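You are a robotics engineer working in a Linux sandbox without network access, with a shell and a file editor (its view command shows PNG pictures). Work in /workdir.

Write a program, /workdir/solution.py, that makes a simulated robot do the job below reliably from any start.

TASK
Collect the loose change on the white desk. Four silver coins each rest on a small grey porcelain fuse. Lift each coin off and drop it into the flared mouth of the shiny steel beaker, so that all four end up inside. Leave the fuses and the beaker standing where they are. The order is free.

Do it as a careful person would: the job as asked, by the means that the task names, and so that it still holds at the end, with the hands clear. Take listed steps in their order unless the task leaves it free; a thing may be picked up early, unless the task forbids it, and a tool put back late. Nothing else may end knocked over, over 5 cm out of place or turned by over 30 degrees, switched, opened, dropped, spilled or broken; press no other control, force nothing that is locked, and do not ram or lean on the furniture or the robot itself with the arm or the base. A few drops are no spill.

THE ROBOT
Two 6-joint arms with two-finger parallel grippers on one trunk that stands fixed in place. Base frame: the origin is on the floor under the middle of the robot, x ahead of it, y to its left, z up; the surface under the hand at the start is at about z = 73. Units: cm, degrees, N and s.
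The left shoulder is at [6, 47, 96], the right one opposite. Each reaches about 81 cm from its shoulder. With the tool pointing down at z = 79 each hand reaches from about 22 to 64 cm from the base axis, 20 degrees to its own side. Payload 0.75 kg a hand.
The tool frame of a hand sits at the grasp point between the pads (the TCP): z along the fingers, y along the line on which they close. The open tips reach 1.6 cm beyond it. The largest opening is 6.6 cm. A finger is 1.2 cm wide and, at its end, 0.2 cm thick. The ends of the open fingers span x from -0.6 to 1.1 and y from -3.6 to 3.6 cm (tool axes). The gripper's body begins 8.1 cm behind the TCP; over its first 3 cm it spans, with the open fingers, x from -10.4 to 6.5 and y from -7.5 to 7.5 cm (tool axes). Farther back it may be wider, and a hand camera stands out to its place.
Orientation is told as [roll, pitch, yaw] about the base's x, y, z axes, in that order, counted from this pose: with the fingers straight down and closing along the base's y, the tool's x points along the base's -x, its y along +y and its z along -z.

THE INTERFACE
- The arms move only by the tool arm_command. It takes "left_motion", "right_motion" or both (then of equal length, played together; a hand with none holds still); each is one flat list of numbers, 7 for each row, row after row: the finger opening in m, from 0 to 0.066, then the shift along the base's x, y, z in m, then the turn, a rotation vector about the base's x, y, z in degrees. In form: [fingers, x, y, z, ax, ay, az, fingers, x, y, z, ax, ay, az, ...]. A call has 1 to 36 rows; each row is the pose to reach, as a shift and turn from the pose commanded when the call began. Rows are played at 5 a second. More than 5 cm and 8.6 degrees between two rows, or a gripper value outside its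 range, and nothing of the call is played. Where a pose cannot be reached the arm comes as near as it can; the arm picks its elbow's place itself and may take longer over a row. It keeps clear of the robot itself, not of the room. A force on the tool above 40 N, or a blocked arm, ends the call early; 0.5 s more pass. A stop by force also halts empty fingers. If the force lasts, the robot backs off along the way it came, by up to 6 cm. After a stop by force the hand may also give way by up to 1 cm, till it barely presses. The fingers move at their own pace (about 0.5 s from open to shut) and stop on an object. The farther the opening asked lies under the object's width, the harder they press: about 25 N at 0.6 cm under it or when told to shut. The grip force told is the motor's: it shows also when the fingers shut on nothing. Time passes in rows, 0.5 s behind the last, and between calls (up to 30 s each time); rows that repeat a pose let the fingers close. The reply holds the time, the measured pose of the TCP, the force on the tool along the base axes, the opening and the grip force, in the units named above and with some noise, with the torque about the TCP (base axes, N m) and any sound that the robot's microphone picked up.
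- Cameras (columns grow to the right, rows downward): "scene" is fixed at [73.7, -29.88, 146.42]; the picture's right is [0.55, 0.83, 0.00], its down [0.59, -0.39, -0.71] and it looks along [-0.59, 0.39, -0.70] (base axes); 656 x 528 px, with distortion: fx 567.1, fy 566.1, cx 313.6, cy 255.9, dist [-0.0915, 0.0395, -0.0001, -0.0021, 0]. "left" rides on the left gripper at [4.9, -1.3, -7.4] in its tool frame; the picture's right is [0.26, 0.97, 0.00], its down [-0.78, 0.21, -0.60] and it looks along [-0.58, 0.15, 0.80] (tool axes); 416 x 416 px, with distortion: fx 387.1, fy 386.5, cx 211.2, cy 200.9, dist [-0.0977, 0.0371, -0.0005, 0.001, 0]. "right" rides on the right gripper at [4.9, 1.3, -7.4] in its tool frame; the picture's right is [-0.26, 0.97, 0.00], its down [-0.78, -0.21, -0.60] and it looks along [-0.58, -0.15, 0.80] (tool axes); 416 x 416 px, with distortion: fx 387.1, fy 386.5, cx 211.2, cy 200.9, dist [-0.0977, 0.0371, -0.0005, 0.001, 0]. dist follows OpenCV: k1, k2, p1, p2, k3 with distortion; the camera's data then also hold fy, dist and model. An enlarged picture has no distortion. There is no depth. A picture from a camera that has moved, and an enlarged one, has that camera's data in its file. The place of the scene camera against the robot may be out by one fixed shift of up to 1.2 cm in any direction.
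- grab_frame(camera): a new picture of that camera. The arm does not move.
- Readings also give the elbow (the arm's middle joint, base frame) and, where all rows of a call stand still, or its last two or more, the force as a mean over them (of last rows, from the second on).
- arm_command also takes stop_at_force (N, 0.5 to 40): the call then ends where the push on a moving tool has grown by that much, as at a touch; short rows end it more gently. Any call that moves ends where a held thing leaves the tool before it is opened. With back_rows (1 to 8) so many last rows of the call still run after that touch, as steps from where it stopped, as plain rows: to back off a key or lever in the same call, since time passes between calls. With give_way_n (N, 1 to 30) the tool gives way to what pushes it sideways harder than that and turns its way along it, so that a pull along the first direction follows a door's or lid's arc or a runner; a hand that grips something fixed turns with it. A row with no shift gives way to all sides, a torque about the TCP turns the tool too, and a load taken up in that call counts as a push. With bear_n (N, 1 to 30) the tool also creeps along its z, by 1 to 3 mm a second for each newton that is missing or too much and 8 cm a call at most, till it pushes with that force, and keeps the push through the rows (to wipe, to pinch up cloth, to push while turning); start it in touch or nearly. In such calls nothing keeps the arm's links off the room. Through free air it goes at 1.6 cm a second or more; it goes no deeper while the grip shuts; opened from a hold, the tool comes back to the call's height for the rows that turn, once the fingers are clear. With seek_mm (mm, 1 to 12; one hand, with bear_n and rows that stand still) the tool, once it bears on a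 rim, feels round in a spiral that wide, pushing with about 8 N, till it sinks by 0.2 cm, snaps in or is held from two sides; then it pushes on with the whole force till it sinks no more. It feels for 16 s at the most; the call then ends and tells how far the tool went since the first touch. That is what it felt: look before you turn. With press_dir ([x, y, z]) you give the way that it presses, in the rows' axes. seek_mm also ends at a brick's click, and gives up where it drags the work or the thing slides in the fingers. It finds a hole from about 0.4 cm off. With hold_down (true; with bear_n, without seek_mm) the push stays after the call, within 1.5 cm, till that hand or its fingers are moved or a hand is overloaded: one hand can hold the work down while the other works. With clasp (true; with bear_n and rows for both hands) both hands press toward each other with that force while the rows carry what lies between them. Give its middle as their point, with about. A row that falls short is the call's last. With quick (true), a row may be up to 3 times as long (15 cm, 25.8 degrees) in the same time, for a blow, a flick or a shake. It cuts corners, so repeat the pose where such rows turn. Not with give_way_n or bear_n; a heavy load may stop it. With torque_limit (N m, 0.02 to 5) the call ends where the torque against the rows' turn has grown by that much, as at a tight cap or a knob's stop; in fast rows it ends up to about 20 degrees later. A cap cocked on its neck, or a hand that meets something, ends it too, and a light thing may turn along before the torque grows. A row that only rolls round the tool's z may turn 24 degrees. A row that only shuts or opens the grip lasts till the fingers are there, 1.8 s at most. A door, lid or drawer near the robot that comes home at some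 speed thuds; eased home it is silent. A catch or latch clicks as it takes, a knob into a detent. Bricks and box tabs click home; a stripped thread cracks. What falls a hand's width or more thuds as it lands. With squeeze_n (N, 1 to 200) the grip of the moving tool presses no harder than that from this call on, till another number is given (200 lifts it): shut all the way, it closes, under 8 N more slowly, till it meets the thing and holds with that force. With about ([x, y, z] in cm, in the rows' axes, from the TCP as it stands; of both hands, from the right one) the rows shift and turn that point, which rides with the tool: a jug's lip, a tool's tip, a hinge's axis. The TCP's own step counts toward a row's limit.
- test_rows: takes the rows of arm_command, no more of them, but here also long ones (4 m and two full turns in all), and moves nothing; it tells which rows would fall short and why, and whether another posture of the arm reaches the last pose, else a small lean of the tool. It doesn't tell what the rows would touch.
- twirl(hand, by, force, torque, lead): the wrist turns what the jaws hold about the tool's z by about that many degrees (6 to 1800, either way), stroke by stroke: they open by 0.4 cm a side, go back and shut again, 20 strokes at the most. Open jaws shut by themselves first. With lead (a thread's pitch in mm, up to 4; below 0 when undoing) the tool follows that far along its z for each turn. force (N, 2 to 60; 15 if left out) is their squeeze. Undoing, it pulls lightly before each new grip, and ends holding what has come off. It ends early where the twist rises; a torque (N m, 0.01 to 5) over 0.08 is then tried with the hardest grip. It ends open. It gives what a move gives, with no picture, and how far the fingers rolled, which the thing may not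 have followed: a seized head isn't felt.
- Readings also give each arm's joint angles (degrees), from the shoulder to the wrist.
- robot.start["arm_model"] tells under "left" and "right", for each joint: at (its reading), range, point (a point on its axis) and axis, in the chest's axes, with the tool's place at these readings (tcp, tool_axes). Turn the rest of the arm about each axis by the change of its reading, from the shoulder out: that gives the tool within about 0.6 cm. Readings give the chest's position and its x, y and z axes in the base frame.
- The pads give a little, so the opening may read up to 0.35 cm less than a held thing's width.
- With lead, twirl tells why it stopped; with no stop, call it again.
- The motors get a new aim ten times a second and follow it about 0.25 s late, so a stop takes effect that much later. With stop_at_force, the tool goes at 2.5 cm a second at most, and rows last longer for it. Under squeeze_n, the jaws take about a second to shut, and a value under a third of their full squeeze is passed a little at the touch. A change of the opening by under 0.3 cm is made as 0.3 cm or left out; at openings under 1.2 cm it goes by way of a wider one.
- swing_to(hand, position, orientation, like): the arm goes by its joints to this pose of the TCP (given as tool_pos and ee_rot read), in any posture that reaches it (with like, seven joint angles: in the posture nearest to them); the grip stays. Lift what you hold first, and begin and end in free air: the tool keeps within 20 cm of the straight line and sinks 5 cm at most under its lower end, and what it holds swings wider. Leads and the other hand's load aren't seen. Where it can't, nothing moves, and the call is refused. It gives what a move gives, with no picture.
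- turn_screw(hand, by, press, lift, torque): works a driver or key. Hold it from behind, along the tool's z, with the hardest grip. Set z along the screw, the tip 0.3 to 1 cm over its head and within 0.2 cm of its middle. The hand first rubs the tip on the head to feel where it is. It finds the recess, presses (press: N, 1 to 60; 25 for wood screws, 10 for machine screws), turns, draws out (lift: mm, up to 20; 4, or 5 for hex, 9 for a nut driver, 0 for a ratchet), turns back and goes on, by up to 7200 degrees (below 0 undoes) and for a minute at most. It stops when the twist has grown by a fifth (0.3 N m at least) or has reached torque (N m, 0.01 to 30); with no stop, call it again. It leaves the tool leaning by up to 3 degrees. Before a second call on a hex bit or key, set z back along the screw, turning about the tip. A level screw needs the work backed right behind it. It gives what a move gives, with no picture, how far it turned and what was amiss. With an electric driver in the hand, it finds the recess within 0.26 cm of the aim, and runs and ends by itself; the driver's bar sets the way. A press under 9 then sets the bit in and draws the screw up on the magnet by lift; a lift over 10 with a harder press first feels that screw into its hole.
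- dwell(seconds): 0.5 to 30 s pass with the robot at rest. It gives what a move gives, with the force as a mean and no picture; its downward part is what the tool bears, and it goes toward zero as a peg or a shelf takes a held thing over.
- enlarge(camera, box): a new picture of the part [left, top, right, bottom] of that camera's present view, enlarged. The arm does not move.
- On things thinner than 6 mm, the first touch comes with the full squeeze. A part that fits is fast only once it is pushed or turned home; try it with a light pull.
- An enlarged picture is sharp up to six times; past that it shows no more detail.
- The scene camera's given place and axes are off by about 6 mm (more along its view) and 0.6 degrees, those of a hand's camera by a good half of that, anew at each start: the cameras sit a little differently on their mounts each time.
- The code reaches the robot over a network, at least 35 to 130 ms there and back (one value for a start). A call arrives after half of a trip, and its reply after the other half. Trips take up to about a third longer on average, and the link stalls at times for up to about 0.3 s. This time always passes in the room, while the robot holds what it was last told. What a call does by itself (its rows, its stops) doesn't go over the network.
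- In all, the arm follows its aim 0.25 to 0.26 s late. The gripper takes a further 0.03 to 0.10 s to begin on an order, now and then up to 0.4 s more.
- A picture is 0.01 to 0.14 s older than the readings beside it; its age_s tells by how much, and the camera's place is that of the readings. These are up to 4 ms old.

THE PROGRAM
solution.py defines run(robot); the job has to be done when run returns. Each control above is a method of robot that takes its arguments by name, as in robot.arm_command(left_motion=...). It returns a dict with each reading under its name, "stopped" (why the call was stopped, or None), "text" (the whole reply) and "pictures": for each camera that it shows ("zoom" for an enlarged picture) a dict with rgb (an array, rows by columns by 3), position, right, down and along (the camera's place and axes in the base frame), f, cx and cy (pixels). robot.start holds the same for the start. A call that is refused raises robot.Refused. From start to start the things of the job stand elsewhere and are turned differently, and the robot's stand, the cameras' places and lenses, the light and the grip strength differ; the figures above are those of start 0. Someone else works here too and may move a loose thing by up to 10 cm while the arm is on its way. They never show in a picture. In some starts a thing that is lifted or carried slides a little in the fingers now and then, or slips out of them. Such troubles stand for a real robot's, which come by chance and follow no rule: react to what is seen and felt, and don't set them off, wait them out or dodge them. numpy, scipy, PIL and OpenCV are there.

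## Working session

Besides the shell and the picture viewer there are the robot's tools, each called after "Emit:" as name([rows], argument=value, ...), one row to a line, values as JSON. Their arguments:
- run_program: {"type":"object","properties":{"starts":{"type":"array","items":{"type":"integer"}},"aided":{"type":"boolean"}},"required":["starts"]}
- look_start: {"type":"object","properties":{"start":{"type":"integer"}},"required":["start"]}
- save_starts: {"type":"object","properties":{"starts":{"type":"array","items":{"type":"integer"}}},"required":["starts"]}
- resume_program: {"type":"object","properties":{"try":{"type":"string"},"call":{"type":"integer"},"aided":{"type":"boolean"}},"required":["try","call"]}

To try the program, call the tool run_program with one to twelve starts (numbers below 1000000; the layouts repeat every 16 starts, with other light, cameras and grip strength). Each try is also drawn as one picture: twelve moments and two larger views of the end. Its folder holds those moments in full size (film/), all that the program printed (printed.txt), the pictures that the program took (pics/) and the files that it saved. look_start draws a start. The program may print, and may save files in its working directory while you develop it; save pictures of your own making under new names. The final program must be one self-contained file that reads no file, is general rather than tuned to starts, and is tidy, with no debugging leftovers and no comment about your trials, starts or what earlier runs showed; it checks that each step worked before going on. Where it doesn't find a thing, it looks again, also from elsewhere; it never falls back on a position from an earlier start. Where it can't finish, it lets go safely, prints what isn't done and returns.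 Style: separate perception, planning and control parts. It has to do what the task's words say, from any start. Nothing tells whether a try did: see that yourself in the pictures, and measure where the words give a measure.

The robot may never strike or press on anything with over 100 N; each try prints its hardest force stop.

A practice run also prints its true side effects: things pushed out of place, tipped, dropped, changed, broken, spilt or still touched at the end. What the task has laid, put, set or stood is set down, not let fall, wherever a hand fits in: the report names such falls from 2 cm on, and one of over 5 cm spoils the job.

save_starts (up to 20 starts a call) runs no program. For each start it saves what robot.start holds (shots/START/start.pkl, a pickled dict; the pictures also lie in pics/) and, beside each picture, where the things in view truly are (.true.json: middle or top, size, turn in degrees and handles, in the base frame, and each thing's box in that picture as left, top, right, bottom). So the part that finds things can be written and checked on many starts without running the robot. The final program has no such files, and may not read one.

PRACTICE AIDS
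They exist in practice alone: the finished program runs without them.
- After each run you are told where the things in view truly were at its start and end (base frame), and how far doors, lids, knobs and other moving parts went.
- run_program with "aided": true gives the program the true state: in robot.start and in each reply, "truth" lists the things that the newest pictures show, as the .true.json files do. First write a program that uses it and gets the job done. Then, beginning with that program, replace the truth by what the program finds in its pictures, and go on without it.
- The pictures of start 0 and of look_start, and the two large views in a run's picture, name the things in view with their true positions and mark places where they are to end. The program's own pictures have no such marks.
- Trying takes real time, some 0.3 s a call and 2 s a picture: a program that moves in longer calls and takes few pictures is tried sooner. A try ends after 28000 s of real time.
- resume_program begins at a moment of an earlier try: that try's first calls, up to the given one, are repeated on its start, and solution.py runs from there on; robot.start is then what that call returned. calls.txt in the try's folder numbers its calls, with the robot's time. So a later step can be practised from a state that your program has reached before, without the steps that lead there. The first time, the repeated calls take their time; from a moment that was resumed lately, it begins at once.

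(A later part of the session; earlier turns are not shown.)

```bash
cd /workdir; ls; wc -l src/*.py dev/*; cat src/0_head.py src/1_perception.py
```

```text
dev
pics
runs
shots
solution.py
src
start0
      93 src/0_head.py
     350 src/1_perception.py
     122 src/2_planning.py
     137 src/3_control.py
      96 src/4_job.py
    9344 dev/a.png
    6340 dev/b.png
       1 dev/build.sh
      31 dev/collect.py
      61 dev/ctl.py
      79 dev/fing.py
      31 dev/geo.py
   15737 dev/hand0.png
   16330 dev/hand1.png
      44 dev/hook.py
      12 dev/mont.py
      78 dev/mounts.pkl
      44 dev/ring.py
    7625 dev/scene0.png
    8915 dev/scene1.png
    7388 dev/scene2.png
    7609 dev/scene3.png
      10 dev/sheet.py
      14 dev/t2.py
      31 dev/tperc.py
   80522 total
"""Lift four coins off their fuses and drop them into the steel beaker.

The scene camera gives first guesses. Each coin is then measured against the fingertips with
the hand's own camera, pinched by its edge, and let go just over the beaker's mouth.
Lengths are in cm and places in the base frame, unless said otherwise.
"""
from collections import namedtuple

import cv2
import numpy as np
from scipy.ndimage import gaussian_filter1d, maximum_filter
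from scipy.optimize import least_squares
from scipy.spatial.transform import Rotation

# The things of the job.
COIN_COUNT = 4
COIN_WIDTH = 3.1
COIN_THICKNESS = 0.2
COIN_RING = 1.28            # radius of the ring engraved in a coin's face
FUSE_HEIGHT = 4.3
BEAKER_HEIGHT = 11.0
BEAKER_RADIUS = 3.85
DESK_Z = 73.0
WORK_AREA = np.array([[18.0, -45.0], [68.0, 45.0]])

# The hand, in its tool frame. A finger's y counts outward from its pad.
WIDE_OPEN = 6.6
TIP_Z = 1.6
TIP_NEAR = np.array([0.89, 0.0, TIP_Z])     # corners of a finger's end; near is the camera's side
TIP_FAR = np.array([-0.11, -0.01, TIP_Z])
TIP_OUTER = np.array([0.87, 0.19, TIP_Z])
FAR_EDGE = np.array([-0.358, 0.098, -1.0])  # how its edges run on from there
OUTER_EDGE = np.array([0.205, 0.425, -1.0])
BODY = np.array([[-10.4, -7.5, -11.1], [6.5, 7.5, -8.1]])

UP = np.array([0.0, 0.0, 1.0])
POINTING_DOWN = np.diag([-1.0, 1.0, -1.0])


# ---------------------------------------------------------------------------------- geometry

def unit(vectors):
    return vectors / np.linalg.norm(vectors, axis=-1, keepdims=True)


def turn(vector):
    """The rotation matrix of a rotation vector in radians."""
    return Rotation.from_rotvec(vector).as_matrix()


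def turn_between(first, second):
    """The rotation vector that takes one set of axes to another."""
    return Rotation.from_matrix(second @ first.T).as_rotvec()


def squared_up(axes):
    left, _, right = np.linalg.svd(np.asarray(axes, float))
    return left @ right


def degrees_between(first, second):
    return np.degrees(np.arccos(np.clip(unit(first) @ unit(second), -1, 1)))


def apart(first, second):
    """The distance between two places, seen from above."""
    return float(np.hypot(first[0] - second[0], first[1] - second[1]))


def at_height(place, z):
    return np.array([place[0], place[1], z])


def spokes(normal, count):
    """Evenly spread unit vectors at right angles to a normal."""
    first = unit(np.cross([0.0, 1.0, 0.0], normal))
    angles = np.arange(count) * 2 * np.pi / count
    return np.outer(np.cos(angles), first) + np.outer(np.sin(angles), np.cross(normal, first))


def on_finger(points, side, gap):
    """Points of a finger (side -1 or 1) in the tool frame, at an opening."""
    return (points + [0.0, gap / 2, 0.0]) * [1.0, side, 1.0]


def finger_hull(side, gap, length):
    """The corners of a wedge that holds the last part of a finger."""
    ends = np.array([TIP_NEAR, TIP_FAR, TIP_OUTER])
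    far, outer = TIP_FAR + length * FAR_EDGE, TIP_OUTER + length * OUTER_EDGE
    roots = np.array([far, outer, [far[0], outer[1], far[2]], [outer[0], far[1], far[2]]])
    return on_finger(np.vstack([ends, roots]), side, gap)


# -------------------------------------------------------------------------------- perception

Coin = namedtuple("Coin", "place normal quality")   # place: the middle of its upper face
Mouth = namedtuple("Mouth", "place quality")
Mount = namedtuple("Mount", "place axes")           # a camera in its hand's tool frame


def camera_axes(picture):
    return squared_up(np.column_stack([picture["right"], picture["down"], picture["along"]]))


def project(picture, points):
    """The pixels of points given in a camera's own frame."""
    flat = points[..., :2] / np.maximum(points[..., 2:], 0.05)
    k1, k2, p1, p2 = picture.get("dist", np.zeros(5))[:4]
    square = np.minimum((flat ** 2).sum(axis=-1, keepdims=True), 2.0)
    mixed = np.clip(flat[..., :1] * flat[..., 1:], -1, 1)
    bent = (flat * (1 + k1 * square + k2 * square ** 2) + 2 * mixed * [p1, p2]
            + (square + 2 * np.minimum(flat ** 2, 2.0)) * [p2, p1])
    return bent * [picture["f"], picture.get("fy", picture["f"])] + [picture["cx"], picture["cy"]]


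def read_pixels(image, pixels, interpolation=cv2.INTER_CUBIC, border=cv2.BORDER_REPLICATE):
    pixels = np.clip(pixels, -9999, 9999).astype(np.float32)
    return cv2.remap(image, pixels, None, interpolation, borderMode=border)


class View:
    """A picture with its camera's pose, and which of its pixels show the desk's things."""

    def __init__(self, picture, place=None, axes=None):
        self.picture = picture
        self.place = np.asarray(picture["position"], float) if place is None else place
        self.axes = camera_axes(picture) if axes is None else axes
        self.shade = np.log(picture["rgb"].mean(axis=2) + 10).astype(np.float32)
        self.clear = np.pad(np.ones(np.subtract(self.shade.shape, 4), np.uint8), 2)

    def pixels(self, points):
        return project(self.picture, (points - self.place) @ self.axes)

    def hide(self, corners):
        """Leave out what lies behind a convex body."""
        outline = cv2.convexHull(np.clip(self.pixels(corners), -9999, 9999).astype(np.int32))
        cv2.fillConvexPoly(self.clear, outline, 0)
        cv2.polylines(self.clear, [outline], True, 0, 7)

    def sample(self, points):
        """The log brightness at a grid of points, and whether each is seen."""
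        pixels = self.pixels(points)
        seen = read_pixels(self.clear, pixels, cv2.INTER_NEAREST, cv2.BORDER_CONSTANT)
        return read_pixels(self.shade, pixels), seen > 0

    def plan(self, z, area, step):
        """The seen part of an area at height z as from above: points, brightness, seen."""
        coarse = level_grid(area, 1.0, z)
        inside = coarse[self.sample(coarse)[1]][:, :2]
        if len(inside) < 4:
            return None
        low, high = inside.min(axis=0) - 3, inside.max(axis=0) + 3
        points = level_grid([np.maximum(low, area[0]), np.minimum(high, area[1])], step, z)
        return (points, *self.sample(points))


def level_grid(area, step, z):
    x, y = np.meshgrid(*(np.arange(low, high, step) for low, high in zip(*area)))
    return np.dstack([x, y, np.full_like(x, z)])


def square_around(place, reach):
    return np.array([np.asarray(place[:2]) - reach, np.asarray(place[:2]) + reach])


def circle_votes(lines, seen, radius, least_seen):
    """How well the lines of a plan follow a circle round each pixel.

    Lines are complex numbers with twice the angle of their normal, so clutter cancels out.
    """
    reach = int(radius) + 4
    y, x = np.mgrid[-reach:reach + 1, -reach:reach + 1]
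    band = np.exp(-0.5 * (np.hypot(x, y) - radius) ** 2)
    band /= band.sum()
    pattern = band * np.exp(2j * np.arctan2(y, x))

    def correlate(image, kernel):
        return cv2.filter2D(image.astype(np.float32), -1, kernel.astype(np.float32),
                            borderType=cv2.BORDER_CONSTANT)

    votes = correlate(lines.real * seen, pattern.real) + correlate(lines.imag * seen, pattern.imag)
    return votes / np.maximum(correlate(seen, band), least_seen)


def best_peaks(votes, spacing, least, count):
    rows, columns = np.nonzero((votes == maximum_filter(votes, spacing)) & (votes > least))
    order = np.argsort(-votes[rows, columns])[:count]
    return list(zip(rows[order], columns[order]))


def slope(image, dx, dy):
    return cv2.Sobel(image, cv2.CV_32F, dx, dy, ksize=3) / (8 if dx + dy == 1 else 4)


def radial_profiles(view, centre, normal, radii, count=64):
    """The brightness along spokes round a centre: spokes, profiles, and where they are seen."""
    ways = spokes(normal, 4 * count)
    shade, seen = view.sample(centre + ways[:, None] * radii[:, None])
    return ways[::4], gaussian_filter1d(shade, 1.5, axis=0, mode="wrap")[::4], seen[::4]


def groove_depths(profiles, step):
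    """How much darker than both its sides each place of some radial profiles is."""
    smooth = gaussian_filter1d(profiles, 0.025 / step, axis=1, mode="nearest")
    side = int(round(0.09 / step))
    padded = np.pad(smooth, ((0, 0), (side, side)), mode="edge")
    depth = np.minimum(padded[:, 2 * side:], padded[:, :-2 * side]) - smooth
    bend = gaussian_filter1d(profiles, 0.04 / step, axis=1, order=2, mode="nearest")
    return np.where((bend == maximum_filter(bend, (1, side))) & (depth > 0.004), depth, 0.0)


def trace_ring(view, centre, smallest, largest):
    """Points on a thin dark oval round about a centre, picked by random sampling."""
    step = 0.015
    radii = np.arange(0.8 * smallest - 0.1, 1.15 * largest + 0.1, step)
    ways, profiles, seen = radial_profiles(view, centre, UP, radii)
    depths = groove_depths(profiles, step) * seen
    deepest = np.argsort(-depths, axis=1)[:, :3]
    found = np.where(np.take_along_axis(depths, deepest, 1) > 0, radii[deepest], 99.0)
    x, y = ways[:, 0], ways[:, 1]
    terms = np.column_stack([np.ones(len(ways)), x, y, x * x - y * y, 2 * x * y])
    chance, tries, sector = np.random.default_rng(0), 1200, len(ways) // 6
    picks = chance.integers(len(ways), size=(tries, 1)) + sector * np.arange(5)
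    picks = (picks + chance.integers(sector // 2, size=(tries, 5))) % len(ways)
    ranks = chance.choice(3, size=(tries, 5), p=[0.65, 0.25, 0.1])
    ovals = np.linalg.solve(terms[picks], found[picks, ranks][..., None])[..., 0]
    ovals = ovals[(ovals[:, 0] > smallest) & (ovals[:, 0] < largest)
                  & (np.hypot(ovals[:, 3], ovals[:, 4]) < 0.2)]
    if not len(ovals):
        return None
    misses = np.abs((ovals @ terms.T)[..., None] - found).min(axis=2)
    best = np.clip(1 - (misses / 0.05) ** 2, 0, 1).sum(axis=1).argmax()
    hits = misses[best] < 0.05
    if hits.sum() < 0.4 * len(ways):
        return None
    return (centre + ways * (terms @ ovals[best])[:, None])[hits], ovals[best, 0]


def fit_ring(view, points, centre, normal, expected):
    """The centre and normal of a coin's ring that the camera sees through these points."""
    rays, across = points - view.place, spokes(normal, 4)[:2]

    def misses(guess):
        middle, facing = guess[:3] - view.place, unit(normal + guess[3:] @ across)
        met = rays * (middle @ facing / (rays @ facing))[:, None]
        return np.append(np.linalg.norm(met - middle, axis=1) - COIN_RING,
                         0.03 * (facing - expected))

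    fit = least_squares(misses, np.append(centre, [0, 0]), loss="cauchy", f_scale=0.015)
    return fit.x[:3], unit(normal + fit.x[3:] @ across), np.abs(fit.fun[:-3])


def measure_coin(view, centre, smallest, largest):
    """The coin whose ring shows round a centre with a radius in the given range, or None."""
    traced = trace_ring(view, centre, smallest, largest)
    if traced is None:
        return None
    points, radius = traced
    centre = view.place + (centre - view.place) * COIN_RING / radius
    centre, normal, _ = fit_ring(view, points, centre, UP, UP)
    step = 0.005
    radii = COIN_RING + np.arange(-0.25, 0.25, step)
    near = np.abs(radii - COIN_RING) < 0.08
    for _ in range(2):
        ways, profiles, seen = radial_profiles(view, centre, normal, radii)
        seen = seen[:, near].all(axis=1)
        depths = (groove_depths(profiles, step) * near)
        marked = seen & (depths.max(axis=1) > 0)
        if marked.sum() < 0.4 * len(ways):
            return None
        points = (centre + ways * radii[depths.argmax(axis=1)][:, None])[marked]
        centre, normal, misses = fit_ring(view, points, centre, normal, UP)
    return Coin(centre, normal, (misses < 0.03).sum() / max(seen.sum(), 0.7 * len(ways)))


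def find_coins(view, area, lowest, highest):
    """The coins in an area whose faces lie between two heights, the clearest first."""
    step, z = 0.06, (lowest + highest) / 2
    plan = view.plan(z, area, step)
    if plan is None or view.place[2] < highest + 1:
        return []
    points, shade, seen = plan
    smooth = cv2.GaussianBlur(shade, (0, 0), 0.8)
    xx, yy, xy = slope(smooth, 2, 0), slope(smooth, 0, 2), slope(smooth, 1, 1)
    grooves = (xx - yy + 2j * xy) * (xx + yy > 0)
    grooves /= np.abs(grooves) + 0.008
    smallest, largest = (COIN_RING * (view.place[2] - z) / (view.place[2] - h) * slack
                         for h, slack in ((lowest, 0.94), (highest, 1.06)))
    votes = np.max([circle_votes(grooves, seen, radius / step, 0.7)
                    for radius in np.arange(smallest, largest + step, step)], axis=0)
    coins = []
    for peak in best_peaks(votes, 15, 0.07, 8):
        coin = measure_coin(view, points[peak], smallest, largest)
        if coin and coin.quality > 0.7 and degrees_between(coin.normal, UP) < 35:
            coins.append(coin)
    return distinct(coins)


def distinct(coins):
    kept = []
    for coin in sorted(coins, key=lambda coin: -coin.quality):
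        if all(apart(coin.place, other.place) > 2.0 for other in kept):
            kept.append(coin)
    return kept


def measure_mouth(view, centre, least_seen):
    """Fit the beaker's rim near a centre; the quality is the share of it with a round edge."""
    step, radius = 0.03, BEAKER_RADIUS
    for slack in (0.5, 0.35, 0.25):
        radii = radius + np.arange(-0.7, 0.7, step)
        ways, profiles, seen = radial_profiles(view, centre, UP, radii)
        near = np.abs(radii - radius) < slack
        seen = seen[:, np.abs(radii - radius) < slack + 0.1].all(axis=1)
        edges = np.abs(gaussian_filter1d(profiles, 2.5, axis=1, order=1, mode="nearest")) / step
        edges *= (edges == maximum_filter(edges, (1, 5))) & near
        marked = seen & (edges.max(axis=1) > 0.25)
        if marked.sum() < 12:
            return None
        rim = (centre + ways * radii[edges.argmax(axis=1)][:, None])[marked, :2]
        fit = least_squares(
            lambda guess: np.append(np.linalg.norm(rim - guess[:2], axis=1) - guess[2],
                                    guess[2] - BEAKER_RADIUS),
            np.append(centre[:2], radius), loss="cauchy", f_scale=0.12)
        centre, radius = at_height(fit.x, centre[2]), fit.x[2]
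    if abs(radius - BEAKER_RADIUS) > 0.55:
        return None
    share = (np.abs(fit.fun[:-1]) < 0.18).sum() / max(seen.sum(), least_seen * len(ways))
    return Mouth(centre, share)


def find_mouth(view, area, z, least_seen=0.7):
    """The beaker's mouth, with its middle in an area at height z, or None."""
    step = 0.1
    plan = view.plan(z, area + [[-5.0], [5.0]], step)
    if plan is None or view.place[2] < z + 2:
        return None
    points, shade, seen = plan
    smooth = cv2.GaussianBlur(shade, (0, 0), 1.2)
    edges = (slope(smooth, 1, 0) + 1j * slope(smooth, 0, 1)) ** 2
    edges /= np.abs(edges) + 0.015 ** 2
    seen = cv2.erode(seen.astype(np.uint8), np.ones((5, 5), np.uint8))
    votes = np.max([circle_votes(edges, seen, (BEAKER_RADIUS + more) / step, least_seen)
                    for more in (-0.3, -0.15, 0.0, 0.15, 0.3)], axis=0)
    votes *= ((points[..., :2] >= area[0]) & (points[..., :2] <= area[1])).all(axis=2)
    mouths = []
    for peak in best_peaks(votes, 21, 0.3, 3):
        mouth = measure_mouth(view, points[peak], least_seen)
        if mouth:
            mouths.append(Mouth(mouth.place, mouth.quality * votes[peak]))
    best = max(mouths, key=lambda mouth: mouth.quality, default=None)
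    return best if best and best.quality > MOUTH_QUALITY else None


MOUTH_QUALITY = 0.5


def finger_outline(picture, mount, gap):
    """Pixels on the outline of the fingers' ends, and the outward normals there."""
    edges = [(TIP_NEAR, TIP_FAR - TIP_NEAR, np.linspace(0.15, 0.85, 10), 1),
             (TIP_FAR, FAR_EDGE, np.linspace(0.25, 2.5, 10), 1),
             (TIP_OUTER, OUTER_EDGE, np.linspace(0.2, 2.0, 10), -1)]
    points, ahead = [], []
    for side in (-1, 1):
        for corner, way, lengths, sense in edges:
            points.append(on_finger(corner + np.outer(lengths, way), side, gap))
            ahead.append(on_finger(corner + np.outer(lengths - 0.01 * sense * side, way), side, gap))
    pixels, further = (project(picture, (np.vstack(p) - mount.place) @ mount.axes)
                       for p in (points, ahead))
    return pixels, unit(further - pixels)[:, ::-1] * [1, -1]


def search_mount(shots, given):
    """Shift a camera's given mount until the dark fingers roughly match their outline."""
    shifts = np.mgrid[-48:49:2, -48:49:2].reshape(2, -1).T
    greys = [cv2.GaussianBlur(picture["rgb"].mean(axis=2).astype(np.float32), (0, 0), 1.5)
             for picture, _ in shots]
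    best = (-np.inf, given)
    for forward in np.arange(-2.0, 2.01, 0.1):
        mount = Mount(given.place + forward * given.axes[:, 2], given.axes)
        contrast = 0
        for (picture, gap), grey in zip(shots, greys):
            pixels, normals = finger_outline(picture, mount, gap)
            outer, inner = (read_pixels(grey, pixels + away * normals + shifts[:, None],
                                        cv2.INTER_LINEAR) for away in (3, -3))
            contrast = contrast + np.clip(outer - inner, -25, 25).mean(axis=1)
        if contrast.max() > best[0]:
            depth = (TIP_NEAR - mount.place) @ mount.axes[:, 2]
            aside = mount.axes[:, :2] @ shifts[contrast.argmax()] * depth / picture["f"]
            best = (contrast.max(), Mount(mount.place - aside, mount.axes))
    return best[1]


def fit_mount(shots, given):
    """Where a hand's camera truly sits, from (picture, opening) pairs of the empty hand.

    Returns None unless every edge of both fingertips was found.
    """
    def mounted(change):
        return Mount(change[:3], turn(change[3:]) @ given.axes)

    greys = [cv2.GaussianBlur(picture["rgb"].mean(axis=2).astype(np.float32), (0, 0), 0.7)
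             for picture, _ in shots]
    change = np.append(search_mount(shots, given).place, np.zeros(3))
    for reach in (7, 4, 2.5):
        offsets, targets = np.arange(-reach, reach + 0.1, 0.125), []
        for (picture, gap), grey in zip(shots, greys):
            pixels, normals = finger_outline(picture, mounted(change), gap)
            across = read_pixels(grey, pixels[:, None] + normals[:, None] * offsets[:, None])
            rise = gaussian_filter1d(across, 5, axis=1, order=1, mode="nearest") / 0.125
            edge = pixels + normals * offsets[rise.argmax(axis=1)][:, None]
            targets.append((edge, normals, rise.max(axis=1) > 4))

        def misses(change):
            outline = [((finger_outline(picture, mounted(change), gap)[0] - edge) * normals)
                       .sum(axis=1) * found
                       for (picture, gap), (edge, normals, found) in zip(shots, targets)]
            return np.concatenate(outline + [change[3:] / np.radians(0.5)])

        fit = least_squares(misses, change, loss="cauchy", f_scale=0.5, x_scale="jac")
        change = fit.x
    matched = np.array([found for _, _, found in targets]).ravel() & (np.abs(fit.fun[:-3]) < 0.8)
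    per_edge = matched.reshape(len(shots), 6, -1).sum(axis=(0, 2))
    return mounted(change) if per_edge.min() >= 5 else None


def zoom_boxes(view, area, zoom=3.0):
    """Overlapping parts of a picture that together show an area of the desk."""
    grid = level_grid(area, 2.0, DESK_Z + FUSE_HEIGHT / 2)
    pixels = view.pixels(grid)[view.sample(grid)[1]]
    if not len(pixels):
        return []
    whole = np.array(view.shade.shape[::-1])
    size, overlap = whole / zoom, 0.055 * whole[0]
    low = np.clip(pixels.min(axis=0) - overlap / 2, 0, whole - size)
    high = np.clip(pixels.max(axis=0) + overlap / 2 - size, low, whole - size)
    counts = np.ceil((high - low) / (size - overlap)).astype(int) + 1
    corners = [np.array([x, y]) for y in np.linspace(low[1], high[1], counts[1])
               for x in np.linspace(low[0], high[0], counts[0])]
    return [[int(v) for v in (*corner, *(corner + size))] for corner in corners
            if (np.abs(pixels - corner - size / 2) < (size - overlap) / 2).all(axis=1).any()]
```

```bash
cd /workdir; cat src/2_planning.py src/3_control.py src/4_job.py dev/hook.py dev/build.sh
```

```text
# ---------------------------------------------------------------------------------- planning

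PINCH = np.array([0.25, 0.0, 0.6])      # where a coin is held, in the tool frame
APPROACH_GAP = 5.0
RELEASE_GAP = 4.2
TRAVEL_Z = DESK_Z + BEAKER_HEIGHT + TIP_Z + 3.0
WRIST_REACH = 57.5


class Chain:
    """The kinematics of one arm; joint angles in radians."""

    def __init__(self, start, hand):
        model = start["arm_model"][hand]
        chest, origin = np.array(start["chest axes"]).T, np.array(start["chest position"])
        self.moving = [i for i, axis in enumerate(model["axis"]) if np.any(axis)]
        self.home = np.radians(model["at"])[self.moving]
        self.limits = np.radians(model["range"])[self.moving]
        self.points = np.array(model["point"])[self.moving] @ chest.T + origin
        self.axles = unit(np.array(model["axis"])[self.moving] @ chest.T)
        self.tcp = chest @ model["tcp"] + origin
        self.tool = squared_up(chest @ np.array(model["tool_axes"]).T)
        self.shoulder = self.points[1]
        self.hand_length = np.linalg.norm(self.tcp - self.points[4])

    def pose(self, joints):
        """The tool's place and axes, and the Jacobian."""
        rotation, shift, axles, points = np.eye(3), np.zeros(3), [], []
        steps = turn(self.axles * (joints - self.home)[:, None])
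        for axle, point, step in zip(self.axles, self.points, steps):
            axles.append(rotation @ axle)
            points.append(rotation @ point + shift)
            shift, rotation = shift + rotation @ (point - step @ point), rotation @ step
        place = rotation @ self.tcp + shift
        jacobian = np.hstack([np.cross(axles, place - np.array(points)), axles]).T
        return place, rotation @ self.tool, jacobian

    def solve(self, place, axes, joints):
        """The joint angles for a pose, found from the given ones; None if there are none."""
        for _ in range(40):
            now, facing, jacobian = self.pose(joints)
            error = np.append(place - now, turn_between(facing, axes))
            if np.abs(error).max() < 1e-4:
                inside = (joints > self.limits[:, 0]) & (joints < self.limits[:, 1])
                return joints if inside.all() else None
            step = np.linalg.lstsq(jacobian, error, rcond=1e-5)[0]
            joints = joints + step / max(1.0, np.abs(step).max() / 0.3)
        return None

    def stretch(self, place, axes):
        """How far the wrist is from the shoulder at a pose."""
        return np.linalg.norm(place - self.hand_length * axes[:, 2] - self.shoulder)

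    def reaches(self, place, axes):
        return (self.stretch(place, axes) < WRIST_REACH
                and self.solve(place, axes, self.home) is not None)

    def bearing(self, place):
        """The yaw at which the hand faces straight away from the shoulder."""
        return np.degrees(np.arctan2(place[1] - self.shoulder[1], place[0] - self.shoulder[0]))


def attitude(yaw, lean=0.0):
    """The axes of a tool that points down, its fingers leaning ahead, in degrees."""
    return turn(np.radians([0, 0, yaw])) @ turn(np.radians([0, -lean, 0])) @ POINTING_DOWN


def hand_points(gap):
    """Points all over the fingers and the underside of the gripper's body."""
    fingers = [finger_hull(side, gap, length) for side in (-1, 1) for length in np.arange(1, 9.1)]
    return np.vstack(fingers + [level_grid(BODY[:, :2] + [[0.0], [0.5]], 1.0, BODY[1, 2]).reshape(-1, 3)])


def beaker_clearance(points, mouth):
    """How far some points stay from the beaker as they come straight down."""
    beside = np.linalg.norm(points[:, :2] - mouth[:2], axis=1) - BEAKER_RADIUS - 0.2
    return np.maximum(beside, points[:, 2] - mouth[2]).min()


def plan_pinch(chain, coin, mouth):
    """The tool axes to pinch a coin with, clear of the beaker, and their cost; or None."""
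    points, options = hand_points(APPROACH_GAP) - PINCH, []
    for lean in range(0, 36, 5):
        for swing in range(-135, 136, 15):
            axes = attitude(chain.bearing(coin) + swing, lean)
            room = beaker_clearance(coin + points @ axes.T, mouth)
            if room > 0.4:
                options.append((abs(swing) / 30 + lean / 4 + 8 * max(0.0, 1.6 - room), axes))
    for cost, axes in sorted(options, key=lambda option: option[0]):
        place = coin - axes @ PINCH
        if chain.reaches(place, axes) and chain.reaches(at_height(place, TRAVEL_Z), axes):
            return axes, cost + chain.stretch(place, axes) / 5
    return None


def plan_hold(chain, target):
    """The most upright pose that holds a coin at a target, or None."""
    for lean in range(0, 56, 2):
        axes = attitude(chain.bearing(target), lean)
        if chain.reaches(target - axes @ PINCH, axes):
            return target - axes @ PINCH, axes
    return None


def plan_look(chain, mount, target, z, yaw=None):
    """A pose at height z from which the hand's camera sees a target past the fingertips."""
    sight = np.array([-0.45, -0.11 * mount.place[1], 1.0])
    for lean in range(0, 41, 5):
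        axes = attitude(chain.bearing(target) if yaw is None else yaw, lean)
        camera, ray = axes @ mount.place, axes @ sight
        place = target - camera - ray * (target[2] - z - camera[2]) / ray[2]
        if chain.reaches(place, axes):
            return place, axes
    return None


def plan_rest(chain):
    """A pose off to the arm's own side."""
    place = chain.shoulder * [1, 0.92, 1] + [25.0, 0.0, 6.0]
    return place, attitude(chain.bearing(place))


# ----------------------------------------------------------------------------------- control

JOINT_PLAY = np.radians([0.2, 1.05, 0.5, 0.1, 0.12, 0.2])   # each way, before friction yields
SQUEEZE = 15.0


class Setback(Exception):
    """A step did not work; the job goes on by looking anew."""


class Arm:
    """Moves one arm, and takes pictures with its camera."""

    def __init__(self, robot, hand):
        self.robot, self.hand = robot, hand
        self.chain = Chain(robot.start, hand)
        self.twist = np.eye(3)          # from the tool's axes as read to its true ones
        self.twist_known = False
        self.lag = np.zeros(6)          # the middle of each joint's play, against its command
        self._read(robot.start)
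        self.commanded = (self.place, self.axes)
        self.opening = WIDE_OPEN
        picture = robot.start["pictures"][hand]
        self.given_mount = Mount(self.axes.T @ (picture["position"] - self.place),
                                 self.axes.T @ camera_axes(picture))
        self.mount, self.mount_known = self.given_mount, False
        self.finger_shots = [(picture, self.gap)]

    @property
    def axes(self):
        return self.read_axes @ self.twist

    def _read(self, reply):
        name = self.hand + "_"
        self.place = np.array(reply[name + "tool_pos"], float)
        rotation = Rotation.from_euler("xyz", reply[name + "ee_rot"], degrees=True)
        self.read_axes = rotation.as_matrix() @ POINTING_DOWN
        self.gap = reply[name + "finger_gap"]
        rough = np.radians(reply[name + "joint angles"])[self.chain.moving]
        fine = self.chain.solve(self.place, self.read_axes, rough)
        self.joints = rough if fine is None else fine

    def _play(self, rows, **options):
        """Play rows of (shift in cm, turn in degrees) at the present opening."""
        motion = [float(value) for shift, turned in rows
                  for value in (self.opening / 100, *(shift / 100), *turned)]
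        reply = self.robot.arm_command(**{self.hand + "_motion": motion}, **options)
        self._read(reply)
        if reply["stopped"]:
            self.commanded = self.chain.pose(self.joints + self.lag)[:2]
            raise Setback(f"the {self.hand} arm stopped: {reply['stopped']}")

    def _drive(self, joints, speed):
        """Go straight to the pose of some joint angles, aiming past each joint's play."""
        before = self.joints
        ways = np.sign(joints - before) * (np.abs(joints - before) > np.radians(0.1))
        aim = joints + self.lag + ways * JOINT_PLAY
        place, axes, _ = self.chain.pose(aim)
        shift, turned = place - self.commanded[0], np.degrees(turn_between(self.commanded[1], axes))
        count = max(2, 7.5 * np.linalg.norm(shift) / speed, np.linalg.norm(turned) / 5.5)
        time = np.linspace(0, 1, min(int(np.ceil(count)), 35) + 1)[1:]
        shares = np.append(time * time * (3 - 2 * time), 1.0)
        self._play([(shift * share, turned * share) for share in shares])
        self.commanded = (place, axes)
        moved, behind = self.joints - before, aim - self.joints
        self.lag = np.where(np.abs(moved) > np.radians(0.15), behind - np.sign(moved) * JOINT_PLAY,
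                            np.clip(self.lag, behind - JOINT_PLAY, behind + JOINT_PLAY))

    def move(self, place, axes, opening=None, speed=15.0):
        """Go straight to a pose, at up to a speed in cm/s."""
        joints = self.chain.solve(place, axes @ self.twist.T, self.joints)
        if joints is None:
            raise Setback(f"the {self.hand} arm cannot reach {np.round(place)}")
        if opening is not None:
            self.opening = opening
        self._drive(joints, speed)

    def nudge(self, shift):
        """Shift the fingertips sideways by a few mm with the wrist, which has the least play."""
        joints = self.joints.copy()
        joints[3:5] += np.linalg.solve(self.chain.pose(joints)[2][:2, 3:5], shift[:2])
        self._drive(joints, 5.0)

    def rise(self, speed=15.0):
        """Go straight up until the fingers are above the beaker's rim."""
        if self.place[2] < TRAVEL_Z - 1.0:
            self.move(at_height(self.place, TRAVEL_Z), self.axes, speed=speed)

    def travel(self, place, axes, opening=None, speed=22.0):
        self.rise()
        self.move(place, axes, opening, speed)

    def rest(self):
        place, axes = plan_rest(self.chain)
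        if np.linalg.norm(place - self.place) > 3:
            self.travel(place, axes, WIDE_OPEN)

    def set_fingers(self, opening, rows, **options):
        self.opening = opening
        self._play([(np.zeros(3), np.zeros(3))] * rows, **options)

    def grip(self):
        self.set_fingers(0.0, 6, squeeze_n=SQUEEZE)

    def release(self):
        self.set_fingers(RELEASE_GAP, 3)

    def holds_coin(self):
        return self.opening == 0 and COIN_WIDTH - 0.6 < self.gap < COIN_WIDTH + 0.2

    def view(self, picture):
        """A picture of this hand's camera, with the corrected pose and without the hand."""
        view = View(picture, self.place + self.axes @ self.mount.place, self.axes @ self.mount.axes)
        for side in (-1, 1):
            view.hide(self.place + finger_hull(side, self.gap, 6.5) @ self.axes.T)
        return view

    def look(self):
        picture = self.robot.grab_frame(camera=self.hand)["pictures"][self.hand]
        if not self.mount_known and self.opening > COIN_WIDTH:
            self.finger_shots = self.finger_shots[-2:] + [(picture, self.gap)]
            mount = fit_mount(self.finger_shots, self.given_mount)
            if mount:
                self.mount, self.mount_known = mount, len(self.finger_shots) == 3
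        return self.view(picture)

    def level_by(self, coin):
        """Correct the tool's axes by a coin that lies level, and return the coin as then seen."""
        tilt = degrees_between(coin.normal, UP)
        if coin.quality < 0.85 or tilt > (3.0 if self.twist_known else 10.0):
            return coin
        righting = turn(np.cross(coin.normal, UP) * (0.6 if self.twist_known else 1.0))
        self.twist, self.twist_known = self.read_axes.T @ righting @ self.axes, True
        return Coin(self.place + righting @ (coin.place - self.place), righting @ coin.normal,
                    coin.quality)


# --------------------------------------------------------------------------------------- job

RIM_Z = DESK_Z + BEAKER_HEIGHT
COIN_HEIGHTS = (DESK_Z - 0.8, DESK_Z + FUSE_HEIGHT + 1.2)


class Job:
    def __init__(self, robot):
        self.robot = robot
        self.arms = [Arm(robot, hand) for hand in ("right", "left")]
        self.sighted = []
        self.mouth = None
        self.delivered = 0

    def scene_view(self):
        return View(self.robot.grab_frame(camera="scene")["pictures"]["scene"])

    def scan_scene(self):
        view = self.scene_view()
        mouth = find_mouth(view, WORK_AREA, RIM_Z)
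        if mouth:
            self.mouth = mouth.place
        coins = []
        for box in zoom_boxes(view, WORK_AREA):
            zoom = self.robot.enlarge(camera="scene", box=box)["pictures"]["zoom"]
            coins += find_coins(View(zoom), WORK_AREA, *COIN_HEIGHTS)
        self.sighted = distinct(coins)

    def sight_coin(self, arm, place, reach, depth):
        coins = find_coins(arm.look(), square_around(place, reach + 2), place[2] - depth, place[2] + depth)
        if not coins:
            raise Setback(f"no coin shows near {np.round(place)}")
        return min(coins, key=lambda coin: apart(coin.place, place))

    def pick(self, arm, coin):
        arm.travel(*plan_look(arm.chain, arm.mount, coin.place, TRAVEL_Z), WIDE_OPEN)
        coin = self.sight_coin(arm, coin.place, 4.0, 2.5)
        coin = arm.level_by(coin)
        axes, _ = plan_pinch(arm.chain, coin.place, self.mouth)
        arm.move(at_height(coin.place - axes @ PINCH, TRAVEL_Z), axes, APPROACH_GAP)
        arm.move(coin.place - axes @ PINCH + 3.0 * UP, axes, speed=10.0)
        coin = arm.level_by(self.sight_coin(arm, coin.place, 1.5, 1.0))
        arm.move(coin.place - COIN_THICKNESS / 2 * UP - axes @ PINCH, axes, speed=5.0)
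        for _ in range(5):
            coin = self.sight_coin(arm, coin.place, 1.0, 0.6)
            miss = coin.place - COIN_THICKNESS / 2 * UP - arm.place - arm.axes @ PINCH
            if np.linalg.norm(miss[:2]) < 0.1:
                break
            arm.nudge(miss)
        arm.grip()
        if not arm.holds_coin():
            arm.release()
            raise Setback("the fingers did not close on the coin")
        arm.move(arm.place + 1.5 * UP, arm.axes, speed=4.0)
        arm.look()
        arm.rise()

    def deliver(self, arm):
        for _ in range(3):
            arm.travel(*plan_hold(arm.chain, at_height(self.mouth, TRAVEL_Z - PINCH[2])), speed=15.0)
            mouth = find_mouth(arm.look(), square_around(self.mouth, 4.0), RIM_Z, 0.35)
            if not mouth:
                raise Setback("no beaker")
            moved, self.mouth = apart(mouth.place, self.mouth), mouth.place
            if moved < 2.0:
                break
        arm.move(*plan_hold(arm.chain, self.mouth + 1.8 * UP), speed=6.0)
        arm.look()
        if not arm.holds_coin():
            raise Setback("lost")
        arm.release()
        self.delivered += 1
        arm.travel(*plan_look(arm.chain, arm.mount, at_height(self.mouth, DESK_Z + 3), TRAVEL_Z + 4), WIDE_OPEN)
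        arm.look()

    def run(self):
        self.scan_scene()
        for coin in sorted(self.sighted, key=lambda c: c.place[1]):
            plans = [(plan_pinch(arm.chain, coin.place, self.mouth), arm) for arm in self.arms]
            arm = min((p for p in plans if p[0]), key=lambda p: p[0][1])[1]
            try:
                for other in self.arms:
                    if other is not arm:
                        other.rest()
                self.pick(arm, coin)
                self.deliver(arm)
            except Setback as setback:
                print(setback)
                arm.look()
        for arm in self.arms:
            arm.rest()
        self.scan_scene()


def run(robot):
    Job(robot).run()


# ---- development logging
import pickle as _pickle
np.set_printoptions(precision=2,suppress=True,linewidth=200)
_LOG=[];_TXT=open('trace.txt','w')
def _p(*a): print(*a,file=_TXT,flush=True)
def _wrap(name,fmt):
    f=globals()[name]
    def g(*a,**k):
        r=f(*a,**k); _p('   ',name,fmt(a,r))
        if isinstance(a[0],View):
            v=a[0];pic=dict(v.picture);pic['rgb']=cv2.imencode('.png',pic['rgb'])[1]
            _LOG.append(dict(fn=name,pic=pic,place=v.place,axes=v.axes,clear=np.packbits(v.clear),args=a[1:],kw=k,n=_R.n,out=[tuple(c) for c in r] if isinstance(r,list) else (tuple(r) if r else None)))
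        return r
    globals()[name]=g
_wrap('find_coins',lambda a,r:' '.join(f'{c.place}{np.degrees(c.normal[:2]).round(1)} q{c.quality:.2f}' for c in r))
_wrap('find_mouth',lambda a,r:r and f'{r.place} q{r.quality:.2f}')
_wrap('fit_mount',lambda a,r:r and r.place)
class _R:
    n=0
    def __init__(s,r): s.r=r;s.start=r.start;s.Refused=r.Refused
    def __getattr__(s,k):
        f=getattr(s.r,k)
        def g(**kw):
            r=f(**kw);_R.n+=1
            if k=='arm_command':
                h='left' if 'left_motion' in kw else 'right';m=kw[h+'_motion']
                extra=[l for l in r['text'].split('\n') if not l.startswith(('left','right','clock','chest'))]
                _p(_R.n,f"t={r['clock']}",h[0],len(m)//7,f'o={m[-7]*100:.1f}',r[h+'_tool_pos'],r[h+'_ee_rot'],'gap',r[h+'_finger_gap'],'grip',r[h+'_grasp_force'],'F',r[h+'_force'],r['stopped'] or '',*extra)
            elif k!='enlarge': _p(_R.n,k,kw)
            return r
        return g
_nudge=Arm.nudge
def _n(s,d): _p('    nudge',d);return _nudge(s,d)
Arm.nudge=_n
_run=run
_print=print
def print(*a,**k):
    if 'file' not in k: _print('>>',*a,file=_TXT,flush=True)
    _print(*a,**k)
def run(robot):
    try:_run(_R(robot))
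    finally:_pickle.dump(_LOG,open('log.pkl','wb'))
cd /workdir; cat src/*.py > solution.py; for f in "$@"; do cat dev/$f.py >> solution.py; done; python3 -c "import ast;ast.parse(open('solution.py').read())"
```

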